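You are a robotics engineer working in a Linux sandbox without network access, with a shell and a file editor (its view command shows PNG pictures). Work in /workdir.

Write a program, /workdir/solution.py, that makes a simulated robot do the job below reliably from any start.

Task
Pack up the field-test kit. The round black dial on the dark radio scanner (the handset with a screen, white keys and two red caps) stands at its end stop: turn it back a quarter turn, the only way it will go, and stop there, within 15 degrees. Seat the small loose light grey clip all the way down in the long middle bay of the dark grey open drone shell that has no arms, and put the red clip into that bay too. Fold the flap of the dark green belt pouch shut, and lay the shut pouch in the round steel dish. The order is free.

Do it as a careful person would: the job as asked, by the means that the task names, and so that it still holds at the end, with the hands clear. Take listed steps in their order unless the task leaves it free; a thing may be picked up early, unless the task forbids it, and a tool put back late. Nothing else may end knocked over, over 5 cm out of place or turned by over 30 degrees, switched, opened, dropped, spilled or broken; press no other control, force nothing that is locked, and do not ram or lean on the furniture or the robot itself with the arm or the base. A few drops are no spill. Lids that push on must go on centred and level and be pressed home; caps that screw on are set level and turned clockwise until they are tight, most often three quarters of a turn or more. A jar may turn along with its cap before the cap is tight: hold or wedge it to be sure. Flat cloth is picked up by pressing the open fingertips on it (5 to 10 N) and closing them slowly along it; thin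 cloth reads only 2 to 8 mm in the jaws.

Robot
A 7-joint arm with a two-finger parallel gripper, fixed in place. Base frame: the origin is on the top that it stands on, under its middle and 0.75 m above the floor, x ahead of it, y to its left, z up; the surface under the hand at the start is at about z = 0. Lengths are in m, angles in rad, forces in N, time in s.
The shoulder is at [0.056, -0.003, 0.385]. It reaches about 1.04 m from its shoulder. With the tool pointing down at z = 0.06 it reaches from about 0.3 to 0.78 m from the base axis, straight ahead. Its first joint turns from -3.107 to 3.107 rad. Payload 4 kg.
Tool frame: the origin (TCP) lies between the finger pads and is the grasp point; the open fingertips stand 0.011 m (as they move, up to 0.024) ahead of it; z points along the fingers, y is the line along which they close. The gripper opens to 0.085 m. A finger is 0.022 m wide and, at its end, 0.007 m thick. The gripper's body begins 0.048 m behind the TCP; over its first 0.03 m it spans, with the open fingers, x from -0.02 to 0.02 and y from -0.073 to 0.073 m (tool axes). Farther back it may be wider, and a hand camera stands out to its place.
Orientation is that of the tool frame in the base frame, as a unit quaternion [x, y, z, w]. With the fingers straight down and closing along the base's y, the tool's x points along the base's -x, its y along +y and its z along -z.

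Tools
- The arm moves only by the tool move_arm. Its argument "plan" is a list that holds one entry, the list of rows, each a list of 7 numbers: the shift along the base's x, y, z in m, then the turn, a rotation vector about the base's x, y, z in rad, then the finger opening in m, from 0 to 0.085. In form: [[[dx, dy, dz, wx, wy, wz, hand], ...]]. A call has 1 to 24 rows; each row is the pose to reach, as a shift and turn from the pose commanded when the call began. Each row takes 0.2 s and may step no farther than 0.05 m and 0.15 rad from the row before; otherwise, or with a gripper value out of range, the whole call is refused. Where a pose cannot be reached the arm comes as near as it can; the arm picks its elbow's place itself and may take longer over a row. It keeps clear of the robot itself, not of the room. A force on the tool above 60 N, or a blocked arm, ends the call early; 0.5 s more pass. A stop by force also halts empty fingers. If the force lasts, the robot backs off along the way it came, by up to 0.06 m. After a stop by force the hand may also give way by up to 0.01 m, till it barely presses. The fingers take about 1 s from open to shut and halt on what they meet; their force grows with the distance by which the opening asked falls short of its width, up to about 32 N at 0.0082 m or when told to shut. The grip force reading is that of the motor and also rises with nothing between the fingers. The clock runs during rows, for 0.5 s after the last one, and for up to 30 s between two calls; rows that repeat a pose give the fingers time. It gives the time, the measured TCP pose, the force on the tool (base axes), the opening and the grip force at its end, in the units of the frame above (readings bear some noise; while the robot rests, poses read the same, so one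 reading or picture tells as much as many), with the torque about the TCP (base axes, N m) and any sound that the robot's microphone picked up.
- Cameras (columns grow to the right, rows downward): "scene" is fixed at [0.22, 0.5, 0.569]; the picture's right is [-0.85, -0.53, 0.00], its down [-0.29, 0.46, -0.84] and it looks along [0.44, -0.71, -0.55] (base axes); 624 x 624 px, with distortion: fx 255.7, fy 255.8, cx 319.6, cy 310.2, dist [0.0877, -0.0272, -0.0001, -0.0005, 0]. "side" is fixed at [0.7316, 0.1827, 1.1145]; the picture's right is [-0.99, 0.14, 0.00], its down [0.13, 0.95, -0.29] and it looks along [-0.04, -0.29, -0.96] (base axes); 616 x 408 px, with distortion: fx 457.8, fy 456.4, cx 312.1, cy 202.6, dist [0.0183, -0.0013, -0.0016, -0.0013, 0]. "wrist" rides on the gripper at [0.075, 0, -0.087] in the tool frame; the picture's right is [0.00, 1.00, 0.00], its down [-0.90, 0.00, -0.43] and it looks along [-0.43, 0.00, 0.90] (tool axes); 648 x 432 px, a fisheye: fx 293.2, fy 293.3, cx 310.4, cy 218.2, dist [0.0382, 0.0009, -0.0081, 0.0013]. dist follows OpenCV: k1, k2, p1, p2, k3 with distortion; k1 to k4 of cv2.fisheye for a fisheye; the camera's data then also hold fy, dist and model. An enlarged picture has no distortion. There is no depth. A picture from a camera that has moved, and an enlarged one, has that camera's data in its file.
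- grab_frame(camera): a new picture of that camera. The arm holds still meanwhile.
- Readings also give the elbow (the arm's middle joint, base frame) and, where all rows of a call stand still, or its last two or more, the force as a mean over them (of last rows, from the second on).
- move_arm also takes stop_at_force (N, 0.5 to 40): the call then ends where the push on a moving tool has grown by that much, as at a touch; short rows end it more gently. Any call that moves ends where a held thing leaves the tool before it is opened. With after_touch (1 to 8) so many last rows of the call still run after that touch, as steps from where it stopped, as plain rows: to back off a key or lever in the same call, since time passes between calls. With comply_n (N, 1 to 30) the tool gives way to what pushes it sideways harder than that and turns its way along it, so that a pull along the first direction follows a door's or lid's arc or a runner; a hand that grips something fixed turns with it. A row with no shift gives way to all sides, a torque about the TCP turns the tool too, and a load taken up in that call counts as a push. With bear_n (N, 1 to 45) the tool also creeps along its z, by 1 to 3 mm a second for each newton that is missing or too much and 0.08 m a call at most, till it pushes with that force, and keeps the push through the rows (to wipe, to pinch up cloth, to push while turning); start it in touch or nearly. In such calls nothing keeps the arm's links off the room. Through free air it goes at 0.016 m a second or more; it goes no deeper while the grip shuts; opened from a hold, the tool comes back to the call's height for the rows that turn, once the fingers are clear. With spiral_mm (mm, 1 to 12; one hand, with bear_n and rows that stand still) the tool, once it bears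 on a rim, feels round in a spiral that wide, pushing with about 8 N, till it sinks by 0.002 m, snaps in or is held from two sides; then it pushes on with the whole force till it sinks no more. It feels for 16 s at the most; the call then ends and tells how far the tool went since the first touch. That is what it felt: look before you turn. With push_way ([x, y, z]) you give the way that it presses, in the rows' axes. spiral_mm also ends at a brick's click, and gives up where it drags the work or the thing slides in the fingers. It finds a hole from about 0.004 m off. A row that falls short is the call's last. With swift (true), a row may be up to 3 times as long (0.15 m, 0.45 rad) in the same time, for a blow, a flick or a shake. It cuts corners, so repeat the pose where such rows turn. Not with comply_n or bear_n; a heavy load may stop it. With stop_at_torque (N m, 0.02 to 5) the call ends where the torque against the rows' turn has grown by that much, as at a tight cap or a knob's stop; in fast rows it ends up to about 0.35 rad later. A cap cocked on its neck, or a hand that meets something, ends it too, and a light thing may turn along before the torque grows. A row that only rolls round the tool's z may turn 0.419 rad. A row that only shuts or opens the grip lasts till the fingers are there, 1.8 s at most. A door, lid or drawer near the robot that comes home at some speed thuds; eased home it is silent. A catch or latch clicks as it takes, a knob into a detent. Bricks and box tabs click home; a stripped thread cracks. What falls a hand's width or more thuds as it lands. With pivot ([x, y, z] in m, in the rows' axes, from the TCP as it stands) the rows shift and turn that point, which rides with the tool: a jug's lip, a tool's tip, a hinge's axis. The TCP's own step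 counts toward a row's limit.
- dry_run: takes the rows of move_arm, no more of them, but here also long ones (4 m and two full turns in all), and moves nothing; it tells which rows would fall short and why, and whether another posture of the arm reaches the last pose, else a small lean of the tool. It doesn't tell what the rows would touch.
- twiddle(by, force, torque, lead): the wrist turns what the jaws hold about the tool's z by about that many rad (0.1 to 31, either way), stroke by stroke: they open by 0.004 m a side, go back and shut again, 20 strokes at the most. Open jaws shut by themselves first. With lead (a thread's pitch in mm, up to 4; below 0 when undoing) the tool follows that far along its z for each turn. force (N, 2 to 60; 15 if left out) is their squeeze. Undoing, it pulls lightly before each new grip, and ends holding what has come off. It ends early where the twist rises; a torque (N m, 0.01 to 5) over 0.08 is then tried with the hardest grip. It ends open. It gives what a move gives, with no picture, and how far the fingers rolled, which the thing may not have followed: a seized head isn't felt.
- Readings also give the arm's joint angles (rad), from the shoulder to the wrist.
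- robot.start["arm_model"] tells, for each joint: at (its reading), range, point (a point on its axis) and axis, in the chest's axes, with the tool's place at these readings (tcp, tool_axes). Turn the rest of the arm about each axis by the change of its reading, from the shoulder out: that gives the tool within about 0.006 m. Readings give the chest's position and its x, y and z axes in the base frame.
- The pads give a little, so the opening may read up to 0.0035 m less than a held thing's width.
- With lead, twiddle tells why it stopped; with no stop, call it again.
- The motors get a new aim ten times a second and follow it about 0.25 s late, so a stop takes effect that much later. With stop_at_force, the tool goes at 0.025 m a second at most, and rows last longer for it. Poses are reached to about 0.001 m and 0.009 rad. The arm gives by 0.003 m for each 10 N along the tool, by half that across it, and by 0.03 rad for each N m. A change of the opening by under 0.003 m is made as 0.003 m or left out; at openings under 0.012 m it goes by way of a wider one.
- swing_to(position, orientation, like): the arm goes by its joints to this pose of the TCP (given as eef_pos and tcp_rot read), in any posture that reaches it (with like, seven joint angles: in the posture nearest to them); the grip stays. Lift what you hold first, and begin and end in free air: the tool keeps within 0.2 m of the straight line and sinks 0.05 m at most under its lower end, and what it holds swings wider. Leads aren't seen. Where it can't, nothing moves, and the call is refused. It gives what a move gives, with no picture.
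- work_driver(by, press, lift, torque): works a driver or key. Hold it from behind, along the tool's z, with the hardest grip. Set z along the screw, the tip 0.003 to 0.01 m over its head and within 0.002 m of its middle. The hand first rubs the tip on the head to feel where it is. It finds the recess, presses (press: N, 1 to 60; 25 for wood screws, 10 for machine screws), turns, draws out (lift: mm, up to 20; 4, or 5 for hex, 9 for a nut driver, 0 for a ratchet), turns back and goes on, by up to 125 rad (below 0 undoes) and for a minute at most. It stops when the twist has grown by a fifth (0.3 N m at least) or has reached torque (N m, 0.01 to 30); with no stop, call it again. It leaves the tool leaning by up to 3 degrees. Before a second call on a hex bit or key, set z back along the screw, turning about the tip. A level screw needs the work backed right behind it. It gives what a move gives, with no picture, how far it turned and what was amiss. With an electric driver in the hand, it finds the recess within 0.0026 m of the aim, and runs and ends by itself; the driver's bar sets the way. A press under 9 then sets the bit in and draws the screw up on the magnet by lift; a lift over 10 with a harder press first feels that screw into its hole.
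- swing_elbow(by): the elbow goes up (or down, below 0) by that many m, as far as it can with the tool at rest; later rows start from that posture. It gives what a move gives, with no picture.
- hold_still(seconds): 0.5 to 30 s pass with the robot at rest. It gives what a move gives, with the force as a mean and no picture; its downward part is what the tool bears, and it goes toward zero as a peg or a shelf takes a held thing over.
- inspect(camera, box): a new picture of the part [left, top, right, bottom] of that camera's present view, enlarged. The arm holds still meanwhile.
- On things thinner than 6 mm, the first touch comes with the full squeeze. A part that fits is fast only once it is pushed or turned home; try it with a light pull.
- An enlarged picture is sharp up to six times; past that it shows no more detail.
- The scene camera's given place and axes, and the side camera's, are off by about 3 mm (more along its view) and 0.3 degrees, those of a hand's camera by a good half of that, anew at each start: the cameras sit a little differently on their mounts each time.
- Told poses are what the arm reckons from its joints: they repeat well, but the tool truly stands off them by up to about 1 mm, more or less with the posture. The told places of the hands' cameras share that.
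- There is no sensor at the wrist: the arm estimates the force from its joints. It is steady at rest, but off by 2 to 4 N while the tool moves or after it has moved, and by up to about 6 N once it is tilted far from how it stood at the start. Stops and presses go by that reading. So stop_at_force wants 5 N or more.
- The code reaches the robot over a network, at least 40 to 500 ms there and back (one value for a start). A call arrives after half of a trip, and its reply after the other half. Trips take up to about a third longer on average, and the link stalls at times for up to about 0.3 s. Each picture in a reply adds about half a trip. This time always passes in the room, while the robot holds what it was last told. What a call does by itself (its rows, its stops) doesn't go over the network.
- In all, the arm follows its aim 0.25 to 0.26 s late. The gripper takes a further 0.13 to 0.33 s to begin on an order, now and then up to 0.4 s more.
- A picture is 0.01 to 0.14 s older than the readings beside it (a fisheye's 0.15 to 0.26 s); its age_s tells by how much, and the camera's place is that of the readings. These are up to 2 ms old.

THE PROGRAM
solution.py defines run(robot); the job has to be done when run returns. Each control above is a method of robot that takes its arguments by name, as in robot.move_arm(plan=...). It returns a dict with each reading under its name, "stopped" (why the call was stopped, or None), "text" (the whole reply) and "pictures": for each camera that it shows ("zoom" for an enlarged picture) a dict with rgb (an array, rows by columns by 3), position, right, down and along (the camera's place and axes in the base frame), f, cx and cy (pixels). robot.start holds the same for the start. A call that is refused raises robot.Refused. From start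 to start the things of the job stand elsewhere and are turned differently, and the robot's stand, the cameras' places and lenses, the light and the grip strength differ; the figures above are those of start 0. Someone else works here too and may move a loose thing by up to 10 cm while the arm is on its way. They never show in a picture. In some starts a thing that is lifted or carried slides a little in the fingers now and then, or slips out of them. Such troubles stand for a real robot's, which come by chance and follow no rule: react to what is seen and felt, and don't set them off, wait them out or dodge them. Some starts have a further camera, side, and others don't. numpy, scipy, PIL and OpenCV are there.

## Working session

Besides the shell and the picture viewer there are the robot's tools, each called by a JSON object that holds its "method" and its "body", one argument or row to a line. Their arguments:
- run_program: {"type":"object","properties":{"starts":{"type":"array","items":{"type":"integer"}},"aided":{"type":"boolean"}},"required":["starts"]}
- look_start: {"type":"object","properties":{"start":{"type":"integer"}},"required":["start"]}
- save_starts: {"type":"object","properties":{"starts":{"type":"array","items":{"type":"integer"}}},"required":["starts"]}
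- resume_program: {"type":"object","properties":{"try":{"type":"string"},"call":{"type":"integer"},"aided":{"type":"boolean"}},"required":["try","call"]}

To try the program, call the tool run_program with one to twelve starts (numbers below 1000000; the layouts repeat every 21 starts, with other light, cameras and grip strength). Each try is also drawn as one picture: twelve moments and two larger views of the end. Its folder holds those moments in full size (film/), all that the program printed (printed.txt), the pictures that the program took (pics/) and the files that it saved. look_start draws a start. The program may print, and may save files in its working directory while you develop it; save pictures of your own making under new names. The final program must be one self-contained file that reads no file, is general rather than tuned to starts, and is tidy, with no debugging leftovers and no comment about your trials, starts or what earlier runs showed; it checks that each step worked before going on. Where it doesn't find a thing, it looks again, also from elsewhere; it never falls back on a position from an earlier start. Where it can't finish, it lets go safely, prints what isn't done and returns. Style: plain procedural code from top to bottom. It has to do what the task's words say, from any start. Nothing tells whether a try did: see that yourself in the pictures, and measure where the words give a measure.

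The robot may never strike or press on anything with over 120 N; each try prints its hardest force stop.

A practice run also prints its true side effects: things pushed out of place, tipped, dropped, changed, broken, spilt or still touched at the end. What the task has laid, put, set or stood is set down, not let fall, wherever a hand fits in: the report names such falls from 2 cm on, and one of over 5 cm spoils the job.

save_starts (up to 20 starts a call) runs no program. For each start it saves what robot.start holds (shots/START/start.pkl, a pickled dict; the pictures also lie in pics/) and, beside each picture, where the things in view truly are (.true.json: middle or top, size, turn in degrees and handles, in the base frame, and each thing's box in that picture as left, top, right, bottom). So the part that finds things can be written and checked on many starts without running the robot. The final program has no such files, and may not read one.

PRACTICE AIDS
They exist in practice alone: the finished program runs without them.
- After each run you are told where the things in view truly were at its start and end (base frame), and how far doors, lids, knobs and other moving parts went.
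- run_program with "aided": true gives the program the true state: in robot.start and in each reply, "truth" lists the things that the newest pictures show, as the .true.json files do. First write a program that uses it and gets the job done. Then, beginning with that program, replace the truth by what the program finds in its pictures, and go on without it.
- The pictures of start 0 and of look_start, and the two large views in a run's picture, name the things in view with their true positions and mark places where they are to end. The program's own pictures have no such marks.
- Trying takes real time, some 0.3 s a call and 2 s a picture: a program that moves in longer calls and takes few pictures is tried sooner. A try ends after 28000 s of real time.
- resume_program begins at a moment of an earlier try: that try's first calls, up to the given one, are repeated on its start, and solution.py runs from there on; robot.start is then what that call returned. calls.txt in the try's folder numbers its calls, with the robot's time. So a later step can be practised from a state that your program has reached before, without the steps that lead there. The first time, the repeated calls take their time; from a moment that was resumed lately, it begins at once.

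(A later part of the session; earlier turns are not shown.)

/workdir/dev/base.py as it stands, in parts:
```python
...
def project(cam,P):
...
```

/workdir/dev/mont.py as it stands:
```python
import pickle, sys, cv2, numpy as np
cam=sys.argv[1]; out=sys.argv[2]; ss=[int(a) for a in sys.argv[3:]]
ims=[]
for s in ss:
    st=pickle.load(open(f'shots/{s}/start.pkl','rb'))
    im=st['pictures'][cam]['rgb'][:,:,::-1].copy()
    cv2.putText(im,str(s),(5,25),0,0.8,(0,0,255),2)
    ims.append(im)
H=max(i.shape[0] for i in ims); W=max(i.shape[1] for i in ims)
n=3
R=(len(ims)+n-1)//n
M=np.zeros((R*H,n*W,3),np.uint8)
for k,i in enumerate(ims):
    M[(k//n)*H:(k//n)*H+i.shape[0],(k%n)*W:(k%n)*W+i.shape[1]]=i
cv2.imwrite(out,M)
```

```bash
cd /workdir; cat > dev/ortho.py <<'E'
import sys; sys.path.insert(0,'/workdir/dev')
from base import *
import glob, json
def load(f): return pickle.load(open(f,'rb'))['pic']
def ortho(cam,c,yaw,z,half,res):
    hx,hy=half if hasattr(half,'__len__') else (half,half)
    nx=int(round(hx/res)); ny=int(round(hy/res))
    u,v=np.meshgrid(np.arange(-nx,nx+1)*res,-np.arange(-ny,ny+1)*res)
    cs,sn=np.cos(yaw),np.sin(yaw)
    P=np.stack([c[0]+cs*u-sn*v,c[1]+sn*u+cs*v,np.full_like(u,z)],-1)
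    m=project(cam,P).astype(np.float32)
    return cv2.remap(cam['rgb'],m[...,0],m[...,1],cv2.INTER_CUBIC)
def grid(im,res,step,gamma=1.0):
    im=(255*(im/255.)**gamma).astype(np.uint8)[:,:,::-1].copy(); H,W=im.shape[:2]; o=im.copy()
    n=int(max(H,W)*res/step)
    for k in range(-n,n+1):
        x=int(round(W//2+k*step/res)); y=int(round(H//2-k*step/res))
        col=(0,255,255) if k==0 else (255,255,0)
        cv2.line(o,(x,0),(x,H),col,1); cv2.line(o,(0,y),(W,y),col,1)
    im=cv2.addWeighted(im,0.75,o,0.25,0)
    for k in range(-n,n+1):
        x=int(round(W//2+k*step/res)); y=int(round(H//2-k*step/res))
        cv2.putText(im,f'{k*step*1000:.0f}',(x-8,12),0,0.38,(0,255,255),1); cv2.putText(im,f'{k*step*1000:.0f}',(2,y+4),0,0.38,(0,255,255),1)
    return im
def tile(ims,n):
    H=max(i.shape[0] for i in ims); W=max(i.shape[1] for i in ims)
    R=(len(ims)+n-1)//n
    M=np.zeros((R*H,n*W,3),np.uint8)
    for k,i in enumerate(ims):
        if i.ndim==2: i=np.dstack([i]*3)
        M[(k//n)*H:(k//n)*H+i.shape[0],(k%n)*W:(k%n)*W+i.shape[1]]=i
    return M
E
python3 - <<'E'
import sys; sys.path.insert(0,'/workdir/dev')
from ortho import *
fs=sorted(glob.glob('runs/004_start0/*_shell.pkl'))
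ims=[grid(ortho(load(f),[0.647,-0.063],np.radians(-131),0.032,(0.075,0.048),0.00016),0.00016,0.01,0.6) for f in fs]
cv2.imwrite('dev/m1.png',tile(ims,2))
fs=sorted(glob.glob('runs/004_start0/*_grey.pkl'))
ims=[grid(ortho(load(f),[0.499,-0.023],np.radians(-84),0.019,0.024,0.0001),0.0001,0.005,0.7) for f in fs]
fs=sorted(glob.glob('runs/004_start0/*_red.pkl'))
ims+=[grid(ortho(load(f),[0.526,-0.094],np.radians(156),0.021,0.024,0.0001),0.0001,0.005,0.7) for f in fs]
cv2.imwrite('dev/m2.png',tile(ims,4))
for f in sorted(glob.glob('runs/004_start0/*.pkl'))[-3:]:
    d=pickle.load(open(f,'rb'))
    for t in d['r']['truth']: print(t)
    print()
E
```

```text
{'name': 'scanner tuning dial', 'centre': [0.847, -0.235, 0.034], 'handles': [[0.847, -0.235, 0.035]], 'moves': 'turns', 'axis': [0.0, 0.0, -1.0], 'pivot': [0.847, -0.235, 0.026], 'now': 180.0, 'shut_open': [0.0, 180.0]}
{'name': 'grey printed clip', 'centre': [0.499, -0.023, 0.01], 'size': [0.027, 0.027, 0.019], 'yaw': -84.0, 'tilt': 0, 'foot_top_z': [0.0, 0.019]}
{'name': 'spare shell bay', 'top': [0.647, -0.063, 0.002], 'size': [0.096, 0.032], 'yaw': -131.0}
{'name': 'red printed clip', 'centre': [0.526, -0.094, 0.011], 'size': [0.03, 0.026, 0.021], 'yaw': 156.0, 'tilt': 0, 'foot_top_z': [0.0, 0.021]}
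{'name': 'pouch flap', 'centre': [0.522, -0.218, 0.019], 'handles': [[0.515, -0.223, 0.05]], 'moves': 'turns', 'axis': [-0.56, 0.83, 0.0], 'pivot': [0.543, -0.204, 0.002], 'now': -0.0, 'shut_open': [93.0, 0.0]}
{'name': 'nylon belt pouch', 'centre': [0.585, -0.176, 0.016], 'size': [0.099, 0.048, 0.033], 'yaw': -146.0, 'tilt': 0, 'foot_top_z': [0.0, 0.033]}
{'name': 'steel parts dish', 'centre': [1.037, 0.067, 0.021], 'size': [0.15, 0.146, 0.042], 'yaw': 139.0, 'tilt': 0, 'foot_top_z': [0.0, 0.042]}
{'name': 'printer spares bag', 'centre': [0.769, -0.101, 0.012], 'size': [0.168, 0.083, 0.022], 'yaw': -64.0, 'tilt': 1, 'foot_top_z': [0.0, 0.024]}
{'name': 'small screwdriver', 'centre': [0.676, -0.016, 0.005], 'size': [0.08, 0.01, 0.009], 'yaw': 167.0, 'tilt': 0, 'foot_top_z': [0.0, 0.009]}
{'name': 'marker cap', 'centre': [0.793, -0.154, 0.006], 'size': [0.012, 0.013, 0.046], 'yaw': -34.0, 'tilt': 90, 'foot_top_z': [0.0, 0.013]}
{'name': 'plastic spatula', 'centre': [0.672, 0.072, 0.011], 'size': [0.182, 0.06, 0.022], 'yaw': 1.0, 'tilt': 1, 'foot_top_z': [-0.001, 0.023]}
{'name': 'printed socket block', 'centre': [0.665, -0.048, 0.017], 'size': [0.026, 0.025, 0.029], 'yaw': 180.0, 'tilt': 0, 'foot_top_z': [0.003, 0.032]}
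{'name': 'dust cap', 'centre': [0.843, -0.186, 0.017], 'size': [0.011, 0.008, 0.008], 'yaw': -136.0, 'tilt': 0, 'foot_top_z': [0.013, 0.021]}
{'name': 'dust cap', 'centre': [0.856, -0.199, 0.017], 'size': [0.011, 0.008, 0.008], 'yaw': -136.0, 'tilt': 0, 'foot_top_z': [0.013, 0.021]}
{'name': 'spare drone shell', 'centre': [0.64, -0.072, 0.016], 'size': [0.112, 0.124, 0.031], 'yaw': 180.0, 'tilt': 0, 'foot_top_z': [0.0, 0.031]}
{'name': 'felt marker', 'centre': [0.764, -0.198, 0.006], 'size': [0.012, 0.011, 0.119], 'yaw': -34.0, 'tilt': 90, 'foot_top_z': [0.0, 0.013]}

{'name': 'scanner tuning dial', 'centre': [0.847, -0.235, 0.034], 'handles': [[0.847, -0.235, 0.035]], 'moves': 'turns', 'axis': [0.0, 0.0, -1.0], 'pivot': [0.847, -0.235, 0.026], 'now': 180.0, 'shut_open': [0.0, 180.0]}
{'name': 'grey printed clip', 'centre': [0.499, -0.023, 0.01], 'size': [0.027, 0.027, 0.019], 'yaw': -84.0, 'tilt': 0, 'foot_top_z': [0.0, 0.019]}
{'name': 'spare shell bay', 'top': [0.647, -0.063, 0.002], 'size': [0.096, 0.032], 'yaw': -131.0}
{'name': 'red printed clip', 'centre': [0.526, -0.094, 0.011], 'size': [0.03, 0.026, 0.021], 'yaw': 156.0, 'tilt': 0, 'foot_top_z': [0.0, 0.021]}
{'name': 'pouch flap', 'centre': [0.522, -0.218, 0.019], 'handles': [[0.515, -0.223, 0.05]], 'moves': 'turns', 'axis': [-0.56, 0.83, 0.0], 'pivot': [0.543, -0.204, 0.002], 'now': -0.0, 'shut_open': [93.0, 0.0]}
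{'name': 'nylon belt pouch', 'centre': [0.585, -0.176, 0.016], 'size': [0.099, 0.048, 0.033], 'yaw': -146.0, 'tilt': 0, 'foot_top_z': [0.0, 0.033]}
{'name': 'steel parts dish', 'centre': [1.037, 0.067, 0.021], 'size': [0.15, 0.146, 0.042], 'yaw': 139.0, 'tilt': 0, 'foot_top_z': [0.0, 0.042]}
{'name': 'plastic spatula', 'centre': [0.672, 0.072, 0.011], 'size': [0.182, 0.06, 0.022], 'yaw': 1.0, 'tilt': 1, 'foot_top_z': [-0.001, 0.023]}
{'name': 'small screwdriver', 'centre': [0.676, -0.016, 0.005], 'size': [0.08, 0.01, 0.009], 'yaw': 167.0, 'tilt': 0, 'foot_top_z': [0.0, 0.009]}
{'name': 'printer spares bag', 'centre': [0.769, -0.101, 0.012], 'size': [0.168, 0.083, 0.022], 'yaw': -64.0, 'tilt': 1, 'foot_top_z': [0.0, 0.024]}
{'name': 'printed socket block', 'centre': [0.665, -0.048, 0.017], 'size': [0.026, 0.025, 0.029], 'yaw': 180.0, 'tilt': 0, 'foot_top_z': [0.003, 0.032]}
{'name': 'spare drone shell', 'centre': [0.64, -0.072, 0.016], 'size': [0.112, 0.124, 0.031], 'yaw': 180.0, 'tilt': 0, 'foot_top_z': [0.0, 0.031]}
{'name': 'felt marker', 'centre': [0.764, -0.198, 0.006], 'size': [0.012, 0.011, 0.119], 'yaw': -34.0, 'tilt': 90, 'foot_top_z': [0.0, 0.013]}

{'name': 'scanner tuning dial', 'centre': [0.847, -0.235, 0.034], 'handles': [[0.847, -0.235, 0.035]], 'moves': 'turns', 'axis': [0.0, 0.0, -1.0], 'pivot': [0.847, -0.235, 0.026], 'now': 180.0, 'shut_open': [0.0, 180.0]}
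{'name': 'grey printed clip', 'centre': [0.499, -0.023, 0.01], 'size': [0.027, 0.027, 0.019], 'yaw': -84.0, 'tilt': 0, 'foot_top_z': [0.0, 0.019]}
{'name': 'spare shell bay', 'top': [0.647, -0.063, 0.002], 'size': [0.096, 0.032], 'yaw': -131.0}
{'name': 'red printed clip', 'centre': [0.526, -0.094, 0.011], 'size': [0.03, 0.026, 0.021], 'yaw': 156.0, 'tilt': 0, 'foot_top_z': [0.0, 0.021]}
{'name': 'pouch flap', 'centre': [0.522, -0.218, 0.019], 'handles': [[0.515, -0.223, 0.05]], 'moves': 'turns', 'axis': [-0.56, 0.83, 0.0], 'pivot': [0.543, -0.204, 0.002], 'now': -0.0, 'shut_open': [93.0, 0.0]}
{'name': 'nylon belt pouch', 'centre': [0.585, -0.176, 0.016], 'size': [0.099, 0.048, 0.033], 'yaw': -146.0, 'tilt': 0, 'foot_top_z': [0.0, 0.033]}
{'name': 'steel parts dish', 'centre': [1.037, 0.067, 0.021], 'size': [0.15, 0.146, 0.042], 'yaw': 139.0, 'tilt': 0, 'foot_top_z': [0.0, 0.042]}
{'name': 'plastic spatula', 'centre': [0.672, 0.072, 0.011], 'size': [0.182, 0.06, 0.022], 'yaw': 1.0, 'tilt': 1, 'foot_top_z': [-0.001, 0.023]}
{'name': 'small screwdriver', 'centre': [0.676, -0.016, 0.005], 'size': [0.08, 0.01, 0.009], 'yaw': 167.0, 'tilt': 0, 'foot_top_z': [0.0, 0.009]}
{'name': 'printer spares bag', 'centre': [0.769, -0.101, 0.012], 'size': [0.168, 0.083, 0.022], 'yaw': -64.0, 'tilt': 1, 'foot_top_z': [0.0, 0.024]}
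{'name': 'printed socket block', 'centre': [0.665, -0.048, 0.017], 'size': [0.026, 0.025, 0.029], 'yaw': 180.0, 'tilt': 0, 'foot_top_z': [0.003, 0.032]}
{'name': 'spare drone shell', 'centre': [0.64, -0.072, 0.016], 'size': [0.112, 0.124, 0.031], 'yaw': 180.0, 'tilt': 0, 'foot_top_z': [0.0, 0.031]}
{'name': 'felt marker', 'centre': [0.764, -0.198, 0.006], 'size': [0.012, 0.011, 0.119], 'yaw': -34.0, 'tilt': 90, 'foot_top_z': [0.0, 0.013]}
```

View /workdir/dev/m1.png

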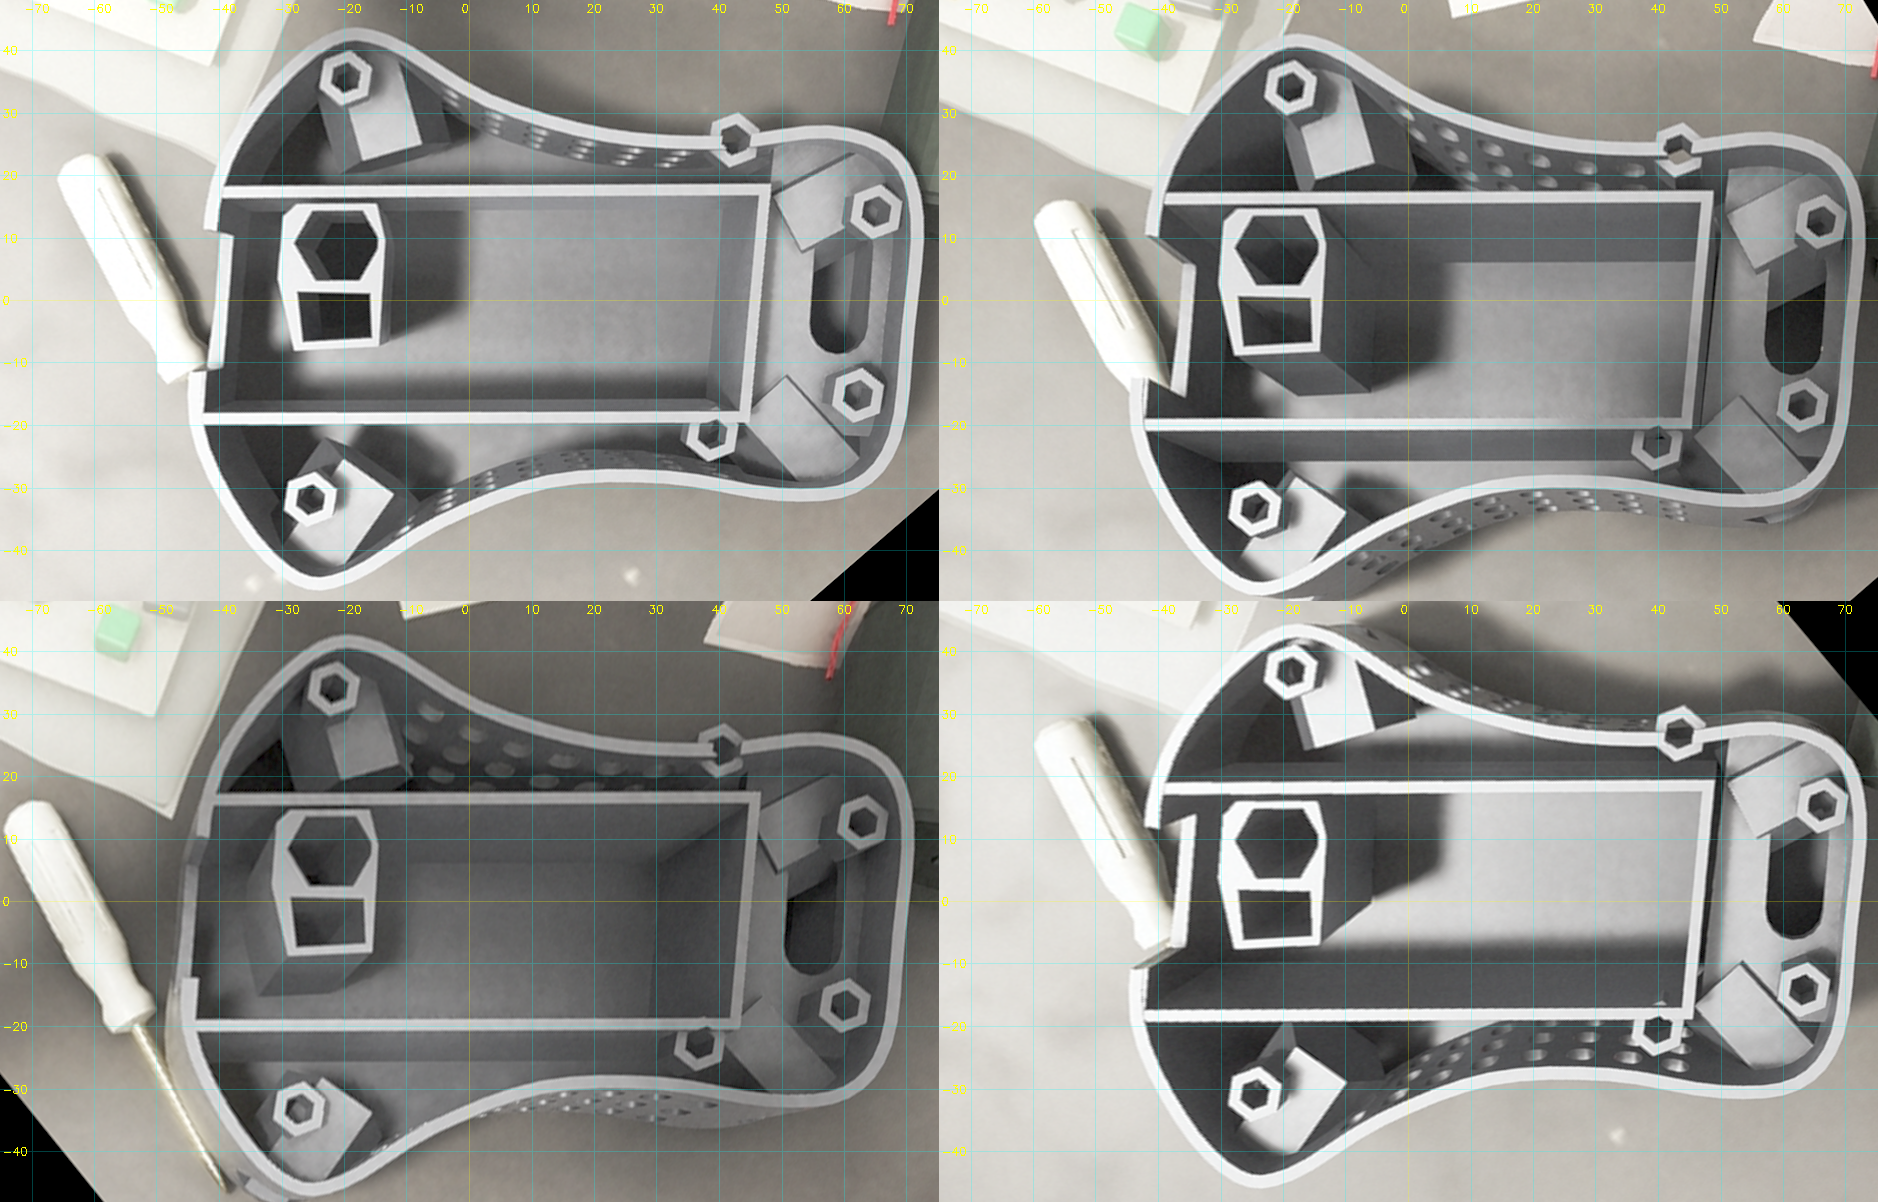

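View /workdir/dev/m2.png

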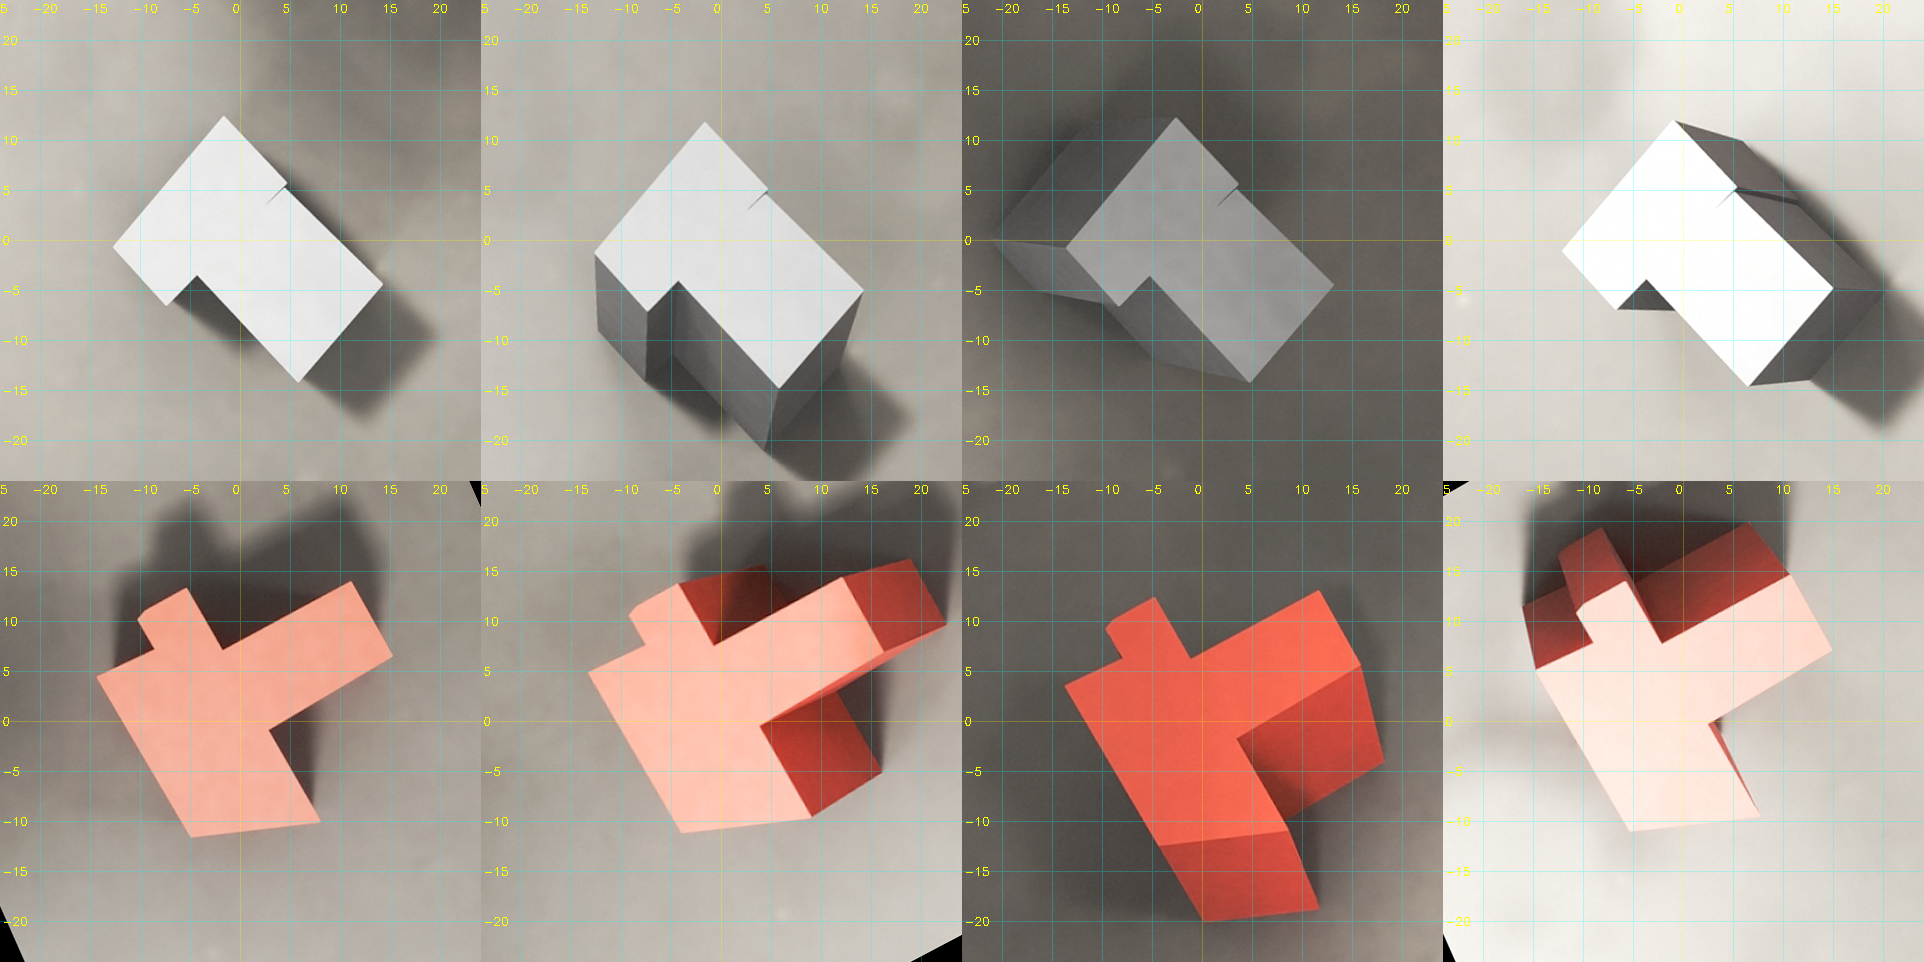

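```bash
cd /workdir; python3 - <<'E'
import sys; sys.path.insert(0,'/workdir/dev')
from ortho import *
fs=sorted(glob.glob('runs/004_start0/*_pouch.pkl'))
ims=[grid(ortho(load(f),[0.585,-0.176],np.radians(-146),0.031,(0.105,0.05),0.00022),0.00022,0.01,0.5) for f in fs]
cv2.imwrite('dev/m1.png',tile(ims,2))
fs=sorted(glob.glob('runs/004_start0/*_scan.pkl'))
ims=[grid(ortho(load(f),[0.807,-0.238],np.radians(-136),0.026,(0.08,0.06),0.00025),0.00025,0.01,0.7) for f in fs]
ims+=[load(f)['rgb'][:,:,::-1] for f in sorted(glob.glob('runs/004_start0/*_dish.pkl'))+sorted(glob.glob('runs/004_start0/*_scene.pkl'))]
cv2.imwrite('dev/m2.png',tile(ims,3))
for f in fs[:1]:
    d=pickle.load(open(f,'rb'))
    for t in d['r']['truth']: print(t)
E
```

```text
{'name': 'scanner tuning dial', 'centre': [0.847, -0.235, 0.034], 'handles': [[0.847, -0.235, 0.035]], 'moves': 'turns', 'axis': [0.0, 0.0, -1.0], 'pivot': [0.847, -0.235, 0.026], 'now': 180.0, 'shut_open': [0.0, 180.0]}
{'name': 'grey printed clip', 'centre': [0.499, -0.023, 0.01], 'size': [0.027, 0.027, 0.019], 'yaw': -84.0, 'tilt': 0, 'foot_top_z': [0.0, 0.019]}
{'name': 'spare shell bay', 'top': [0.647, -0.063, 0.002], 'size': [0.096, 0.032], 'yaw': -131.0}
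{'name': 'red printed clip', 'centre': [0.526, -0.094, 0.011], 'size': [0.03, 0.026, 0.021], 'yaw': 156.0, 'tilt': 0, 'foot_top_z': [0.0, 0.021]}
{'name': 'pouch flap', 'centre': [0.522, -0.218, 0.019], 'handles': [[0.515, -0.223, 0.05]], 'moves': 'turns', 'axis': [-0.56, 0.83, 0.0], 'pivot': [0.543, -0.204, 0.002], 'now': -0.0, 'shut_open': [93.0, 0.0]}
{'name': 'nylon belt pouch', 'centre': [0.585, -0.176, 0.016], 'size': [0.099, 0.048, 0.033], 'yaw': -146.0, 'tilt': 0, 'foot_top_z': [0.0, 0.033]}
{'name': 'steel parts dish', 'centre': [1.037, 0.067, 0.021], 'size': [0.15, 0.146, 0.042], 'yaw': 139.0, 'tilt': 0, 'foot_top_z': [0.0, 0.042]}
{'name': 'scanner sweep button', 'centre': [0.826, -0.208, 0.029], 'handles': [[0.826, -0.208, 0.033]], 'moves': 'slides', 'axis': [0.0, 0.0, -1.0], 'now': -0.0, 'shut_open': [0.0, 0.001]}
{'name': 'scanner level down button', 'centre': [0.813, -0.209, 0.029], 'handles': [[0.813, -0.209, 0.033]], 'moves': 'slides', 'axis': [0.0, 0.0, -1.0], 'now': -0.0, 'shut_open': [0.0, 0.001]}
{'name': 'scanner power button', 'centre': [0.82, -0.202, 0.029], 'handles': [[0.82, -0.202, 0.033]], 'moves': 'slides', 'axis': [0.0, 0.0, -1.0], 'now': -0.0, 'shut_open': [0.0, 0.001]}
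{'name': 'scanner level up button', 'centre': [0.827, -0.196, 0.029], 'handles': [[0.827, -0.196, 0.033]], 'moves': 'slides', 'axis': [0.0, 0.0, -1.0], 'now': -0.0, 'shut_open': [0.0, 0.001]}
{'name': 'scanner hold button', 'centre': [0.814, -0.196, 0.029], 'handles': [[0.814, -0.196, 0.033]], 'moves': 'slides', 'axis': [0.0, 0.0, -1.0], 'now': -0.0, 'shut_open': [0.0, 0.001]}
{'name': 'radio scanner', 'centre': [0.807, -0.238, 0.013], 'size': [0.113, 0.071, 0.026], 'yaw': -136.0, 'tilt': 0, 'foot_top_z': [0.0, 0.026]}
{'name': 'dust cap', 'centre': [0.856, -0.199, 0.017], 'size': [0.011, 0.008, 0.008], 'yaw': -136.0, 'tilt': 0, 'foot_top_z': [0.013, 0.021]}
{'name': 'dust cap', 'centre': [0.843, -0.186, 0.017], 'size': [0.011, 0.008, 0.008], 'yaw': -136.0, 'tilt': 0, 'foot_top_z': [0.013, 0.021]}
{'name': 'aerial plug', 'centre': [0.765, -0.307, 0.01], 'size': [0.036, 0.014, 0.014], 'yaw': -136.0, 'tilt': 0, 'foot_top_z': [0.003, 0.016]}
```

View /workdir/dev/m1.png

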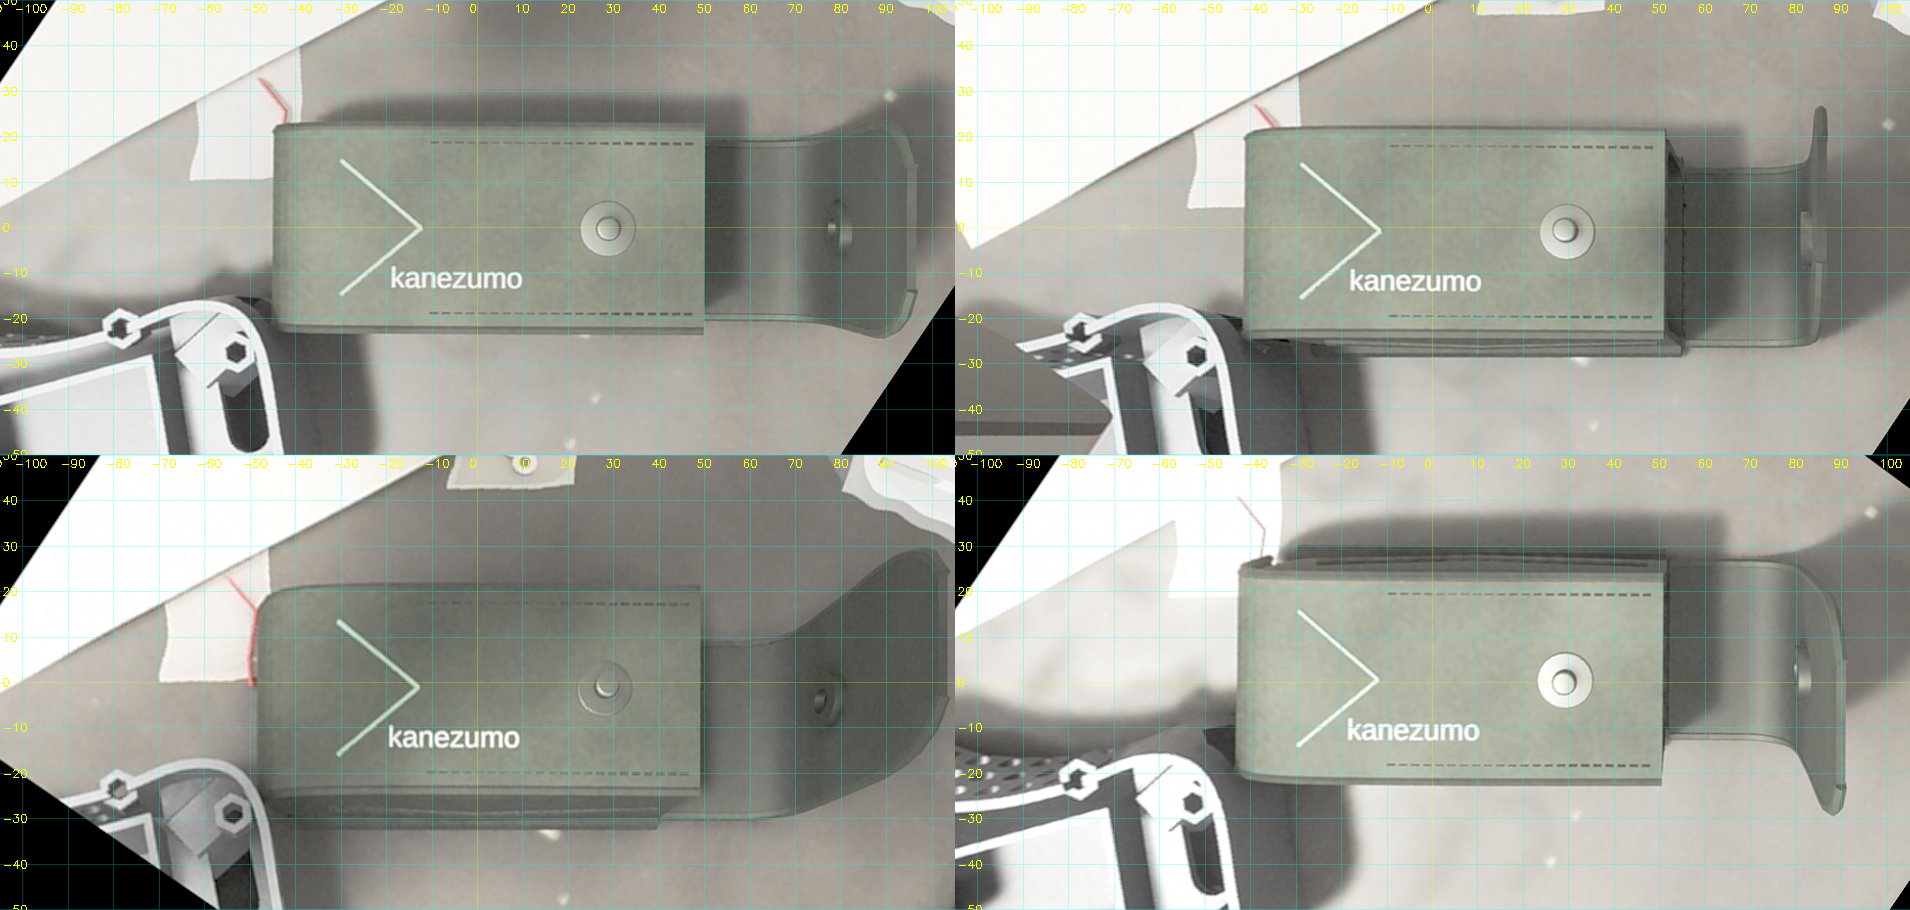

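View /workdir/dev/m2.png

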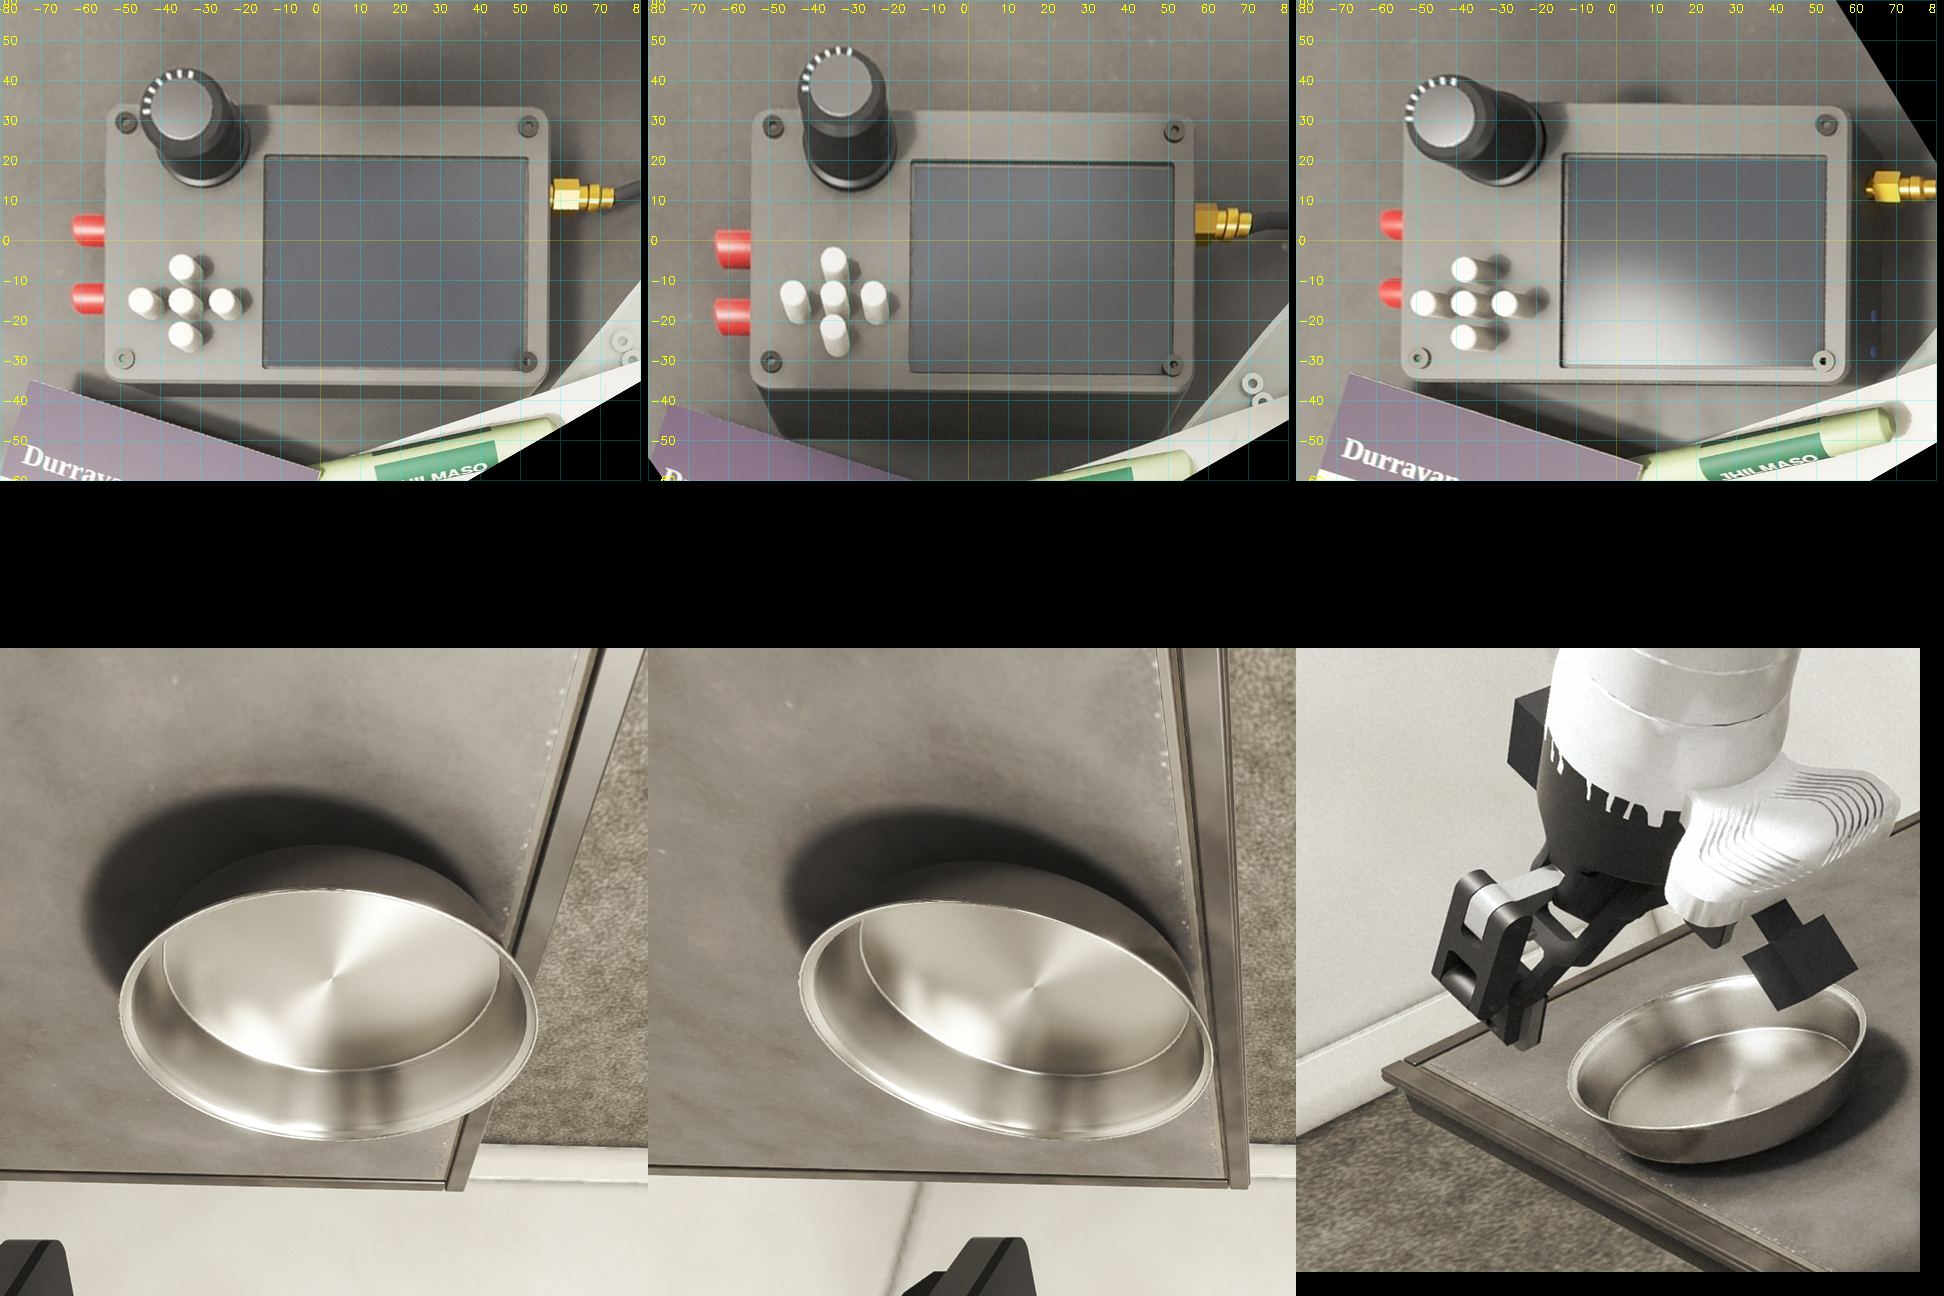

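```bash
cd /workdir; python3 - <<'E'
import pickle, json, glob
import numpy as np
for s in range(40):
    st=pickle.load(open(f'/workdir/shots/{s}/start.pkl','rb'))
    T={}
    for f in glob.glob(f'shots/{s}/pics/*.true.json'):
        for t in json.load(open(f))['things']: T[t['name']]=t
    o=[]
    for k in ['scene','side']:
        c=st['pictures'][k]; p=c['position']-c['along']*c['position'][2]/c['along'][2]
        o.append((p[:2]-T['spare shell bay']['top'][:2]).round(2))
    print(s,*o, np.round(st['joint angles'],2), st['elbow'])
E
python3 dev/mont.py scene dev/m1.png 4 5 8 10 13 20 34 3 9
```

```text
0 [ 0.04 -0.18] [ 0.04 -0.09] [-0.97  0.39  0.07  1.75 -0.03  1.   -2.09] [0.1472, -0.1361, 0.7729]
1 [ 0.12 -0.11] [ 0.05 -0.05] [-0.6   0.45  0.17  1.58 -0.08  1.12 -2.35] [0.2091, -0.109, 0.7631]
2 [ 0.32 -0.68] [0.02 0.01] [-0.56  0.52  0.18  1.43 -0.1   1.2  -2.4 ] [0.2369, -0.1169, 0.748]
3 [ 0.03 -0.42] [ 0.05 -0.06] [-0.87  0.51  0.07  1.64 -0.04  0.99 -2.18] [0.1891, -0.162, 0.7511]
4 [0.24 0.05] [0.  0.1] [ 0.55  0.48 -0.18  1.72  0.1   0.95  2.38] [0.2289, 0.096, 0.7581]
5 [0.08 0.36] [ 0.01 -0.  ] [-0.76  0.62 -1.3   1.72  0.62  1.3   2.47] [0.226, -0.1721, 0.732]
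6 [ 0.04 -1.09] [ 0.04 -0.02] [-1.01  0.42  0.08  1.77 -0.04  0.96 -2.04] [0.146, -0.1469, 0.7701]
7 [-0.05 -0.7 ] [-0.01  0.06] [ 0.32  0.52 -0.41  1.4   0.21  1.26  2.4 ] [0.2569, 0.0592, 0.7518]
8 [-0.25 -0.05] [ 0.07 -0.07] [-0.35  0.48 -0.82  1.99  0.46  0.87  2.42] [0.235, -0.073, 0.76]
9 [-0.36 -0.01] [-0.    0.01] [-0.24  0.5   0.44  1.44 -0.22  1.25 -2.44] [0.2549, -0.0541, 0.754]
10 [-0.02  0.16] [0.08 0.02] [-0.44  0.76 -1.04  1.54  0.68  1.24  2.43] [0.3161, -0.13, 0.693]
11 [ 0.46 -1.58] [0.01 0.04] [-0.08  0.77 -0.65  1.39  0.48  1.14  2.5 ] [0.3478, -0.0301, 0.6899]
12 [-0.11 -0.06] [0.   0.06] [-0.46  0.55 -0.99  1.59  0.47  1.26  2.53] [0.248, -0.101, 0.747]
13 [0.14 0.05] [ 0.03 -0.04] [-0.91  0.32  0.09  1.66 -0.03  1.16 -2.13] [0.1381, -0.11, 0.7829]
14 [0.15 0.19] [-0.    0.08] [-0.43  0.76 -0.95  1.58  0.66  1.15  2.47] [0.3181, -0.1271, 0.692]
15 [ 0.33 -0.19] [ 0.   -0.03] [-0.19  0.49  0.49  1.43 -0.24  1.27 -2.44] [0.2569, -0.0439, 0.754]
16 [ 0.35 -0.21] [0.08 0.12] [ 0.12  0.76  0.7   1.43 -0.51  1.14 -2.48] [0.3519, 0.027, 0.687]
17 [ 0.25 -0.21] [ 0.04 -0.08] [-0.12  0.51  0.58  1.45 -0.29  1.26 -2.41] [0.267, -0.0319, 0.7501]
18 [ 0.45 -0.2 ] [ 0.05 -0.12] [ 0.    0.59  0.62  1.58 -0.38  1.09 -2.43] [0.2979, -0.006, 0.732]
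19 [ 0.52 -0.51] [ 0.   -0.06] [-0.92  0.5   0.06  1.72 -0.04  0.93 -2.15] [0.178, -0.1621, 0.755]
20 [-0.07 -0.02] [-0.01 -0.06] [-1.02  0.56  0.06  1.44 -0.04  1.14 -2.05] [0.174, -0.1949, 0.7399]
21 [ 0.16 -0.24] [ 0.02 -0.1 ] [-1.03  0.37  0.09  1.7  -0.04  1.07 -2.01] [0.134, -0.1338, 0.7769]
22 [-0.16  0.25] [0.03 0.02] [ 0.08  0.41 -0.55  1.98  0.29  0.83  2.35] [0.2241, 0.0062, 0.7721]
23 [-0.09  0.17] [0.05 0.07] [-0.41  0.83 -0.97  1.45  0.7   1.23  2.49] [0.339, -0.129, 0.672]
24 [ 0.23 -0.08] [ 0.02 -0.01] [-0.18  0.7  -0.75  1.59  0.53  1.06  2.43] [0.3229, -0.056, 0.709]
25 [0.15 0.11] [ 0.   -0.04] [-0.26  0.33  0.4   1.88 -0.16  0.96 -2.41] [0.194, -0.041, 0.782]
26 [0.23 0.22] [0.02 0.05] [-0.02  0.74 -0.65  1.44  0.47  1.12  2.44] [0.339, -0.0131, 0.6991]
27 [ 0.32 -0.12] [-0.02 -0.07] [-0.39  0.49  0.35  1.42 -0.17  1.27 -2.39] [0.241, -0.082, 0.756]
28 [ 0.23 -0.03] [ 0.04 -0.02] [-0.11  0.7  -0.69  1.44  0.46  1.16  2.49] [0.3252, -0.0351, 0.7101]
29 [ 0.6  -1.53] [0.08 0.03] [-0.41  0.41  0.32  1.92 -0.17  0.84 -2.32] [0.2139, -0.0729, 0.77]
30 [ 0.14 -0.86] [ 0.03 -0.06] [ 0.45  0.52  0.92  1.7  -0.45  1.15 -2.54] [0.2562, 0.0859, 0.7471]
31 [-0.37 -0.22] [ 0.03 -0.03] [ 0.4   0.63  0.83  1.66 -0.51  1.08 -2.56] [0.2939, 0.09, 0.722]
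32 [-0.09  0.27] [-0.03  0.04] [-0.    0.6  -0.64  1.6   0.39  1.07  2.4 ] [0.2951, -0.0069, 0.7339]
33 [0.05 0.36] [0.01 0.07] [-0.48  0.8  -1.02  1.58  0.72  1.18  2.45] [0.3189, -0.1459, 0.6831]
34 [0.09 0.06] [0.02 0.01] [-0.76  0.51  0.07  1.41 -0.04  1.23 -2.3 ] [0.2031, -0.145, 0.753]
35 [-0.18 -0.08] [-0.01 -0.04] [-0.89  0.37  0.05  1.82 -0.02  0.96 -2.19] [0.1521, -0.1208, 0.777]
36 [ 0.26 -0.13] [ 0.08 -0.04] [ 0.21  0.55 -0.5   1.46  0.27  1.2   2.4 ] [0.2741, 0.04, 0.7452]
37 [ 0.46 -0.4 ] [0.02 0.  ] [-0.35  0.49  0.39  1.43 -0.19  1.26 -2.39] [0.247, -0.074, 0.755]
38 [ 0.02 -0.26] [ 0.03 -0.11] [-1.03  0.44  0.07  1.78 -0.04  0.92 -2.03] [0.146, -0.155, 0.7659]
39 [ 0.09 -0.28] [-0.01 -0.05] [-0.95  0.4   0.07  1.77 -0.04  0.97 -2.1 ] [0.1509, -0.1372, 0.7721]
```

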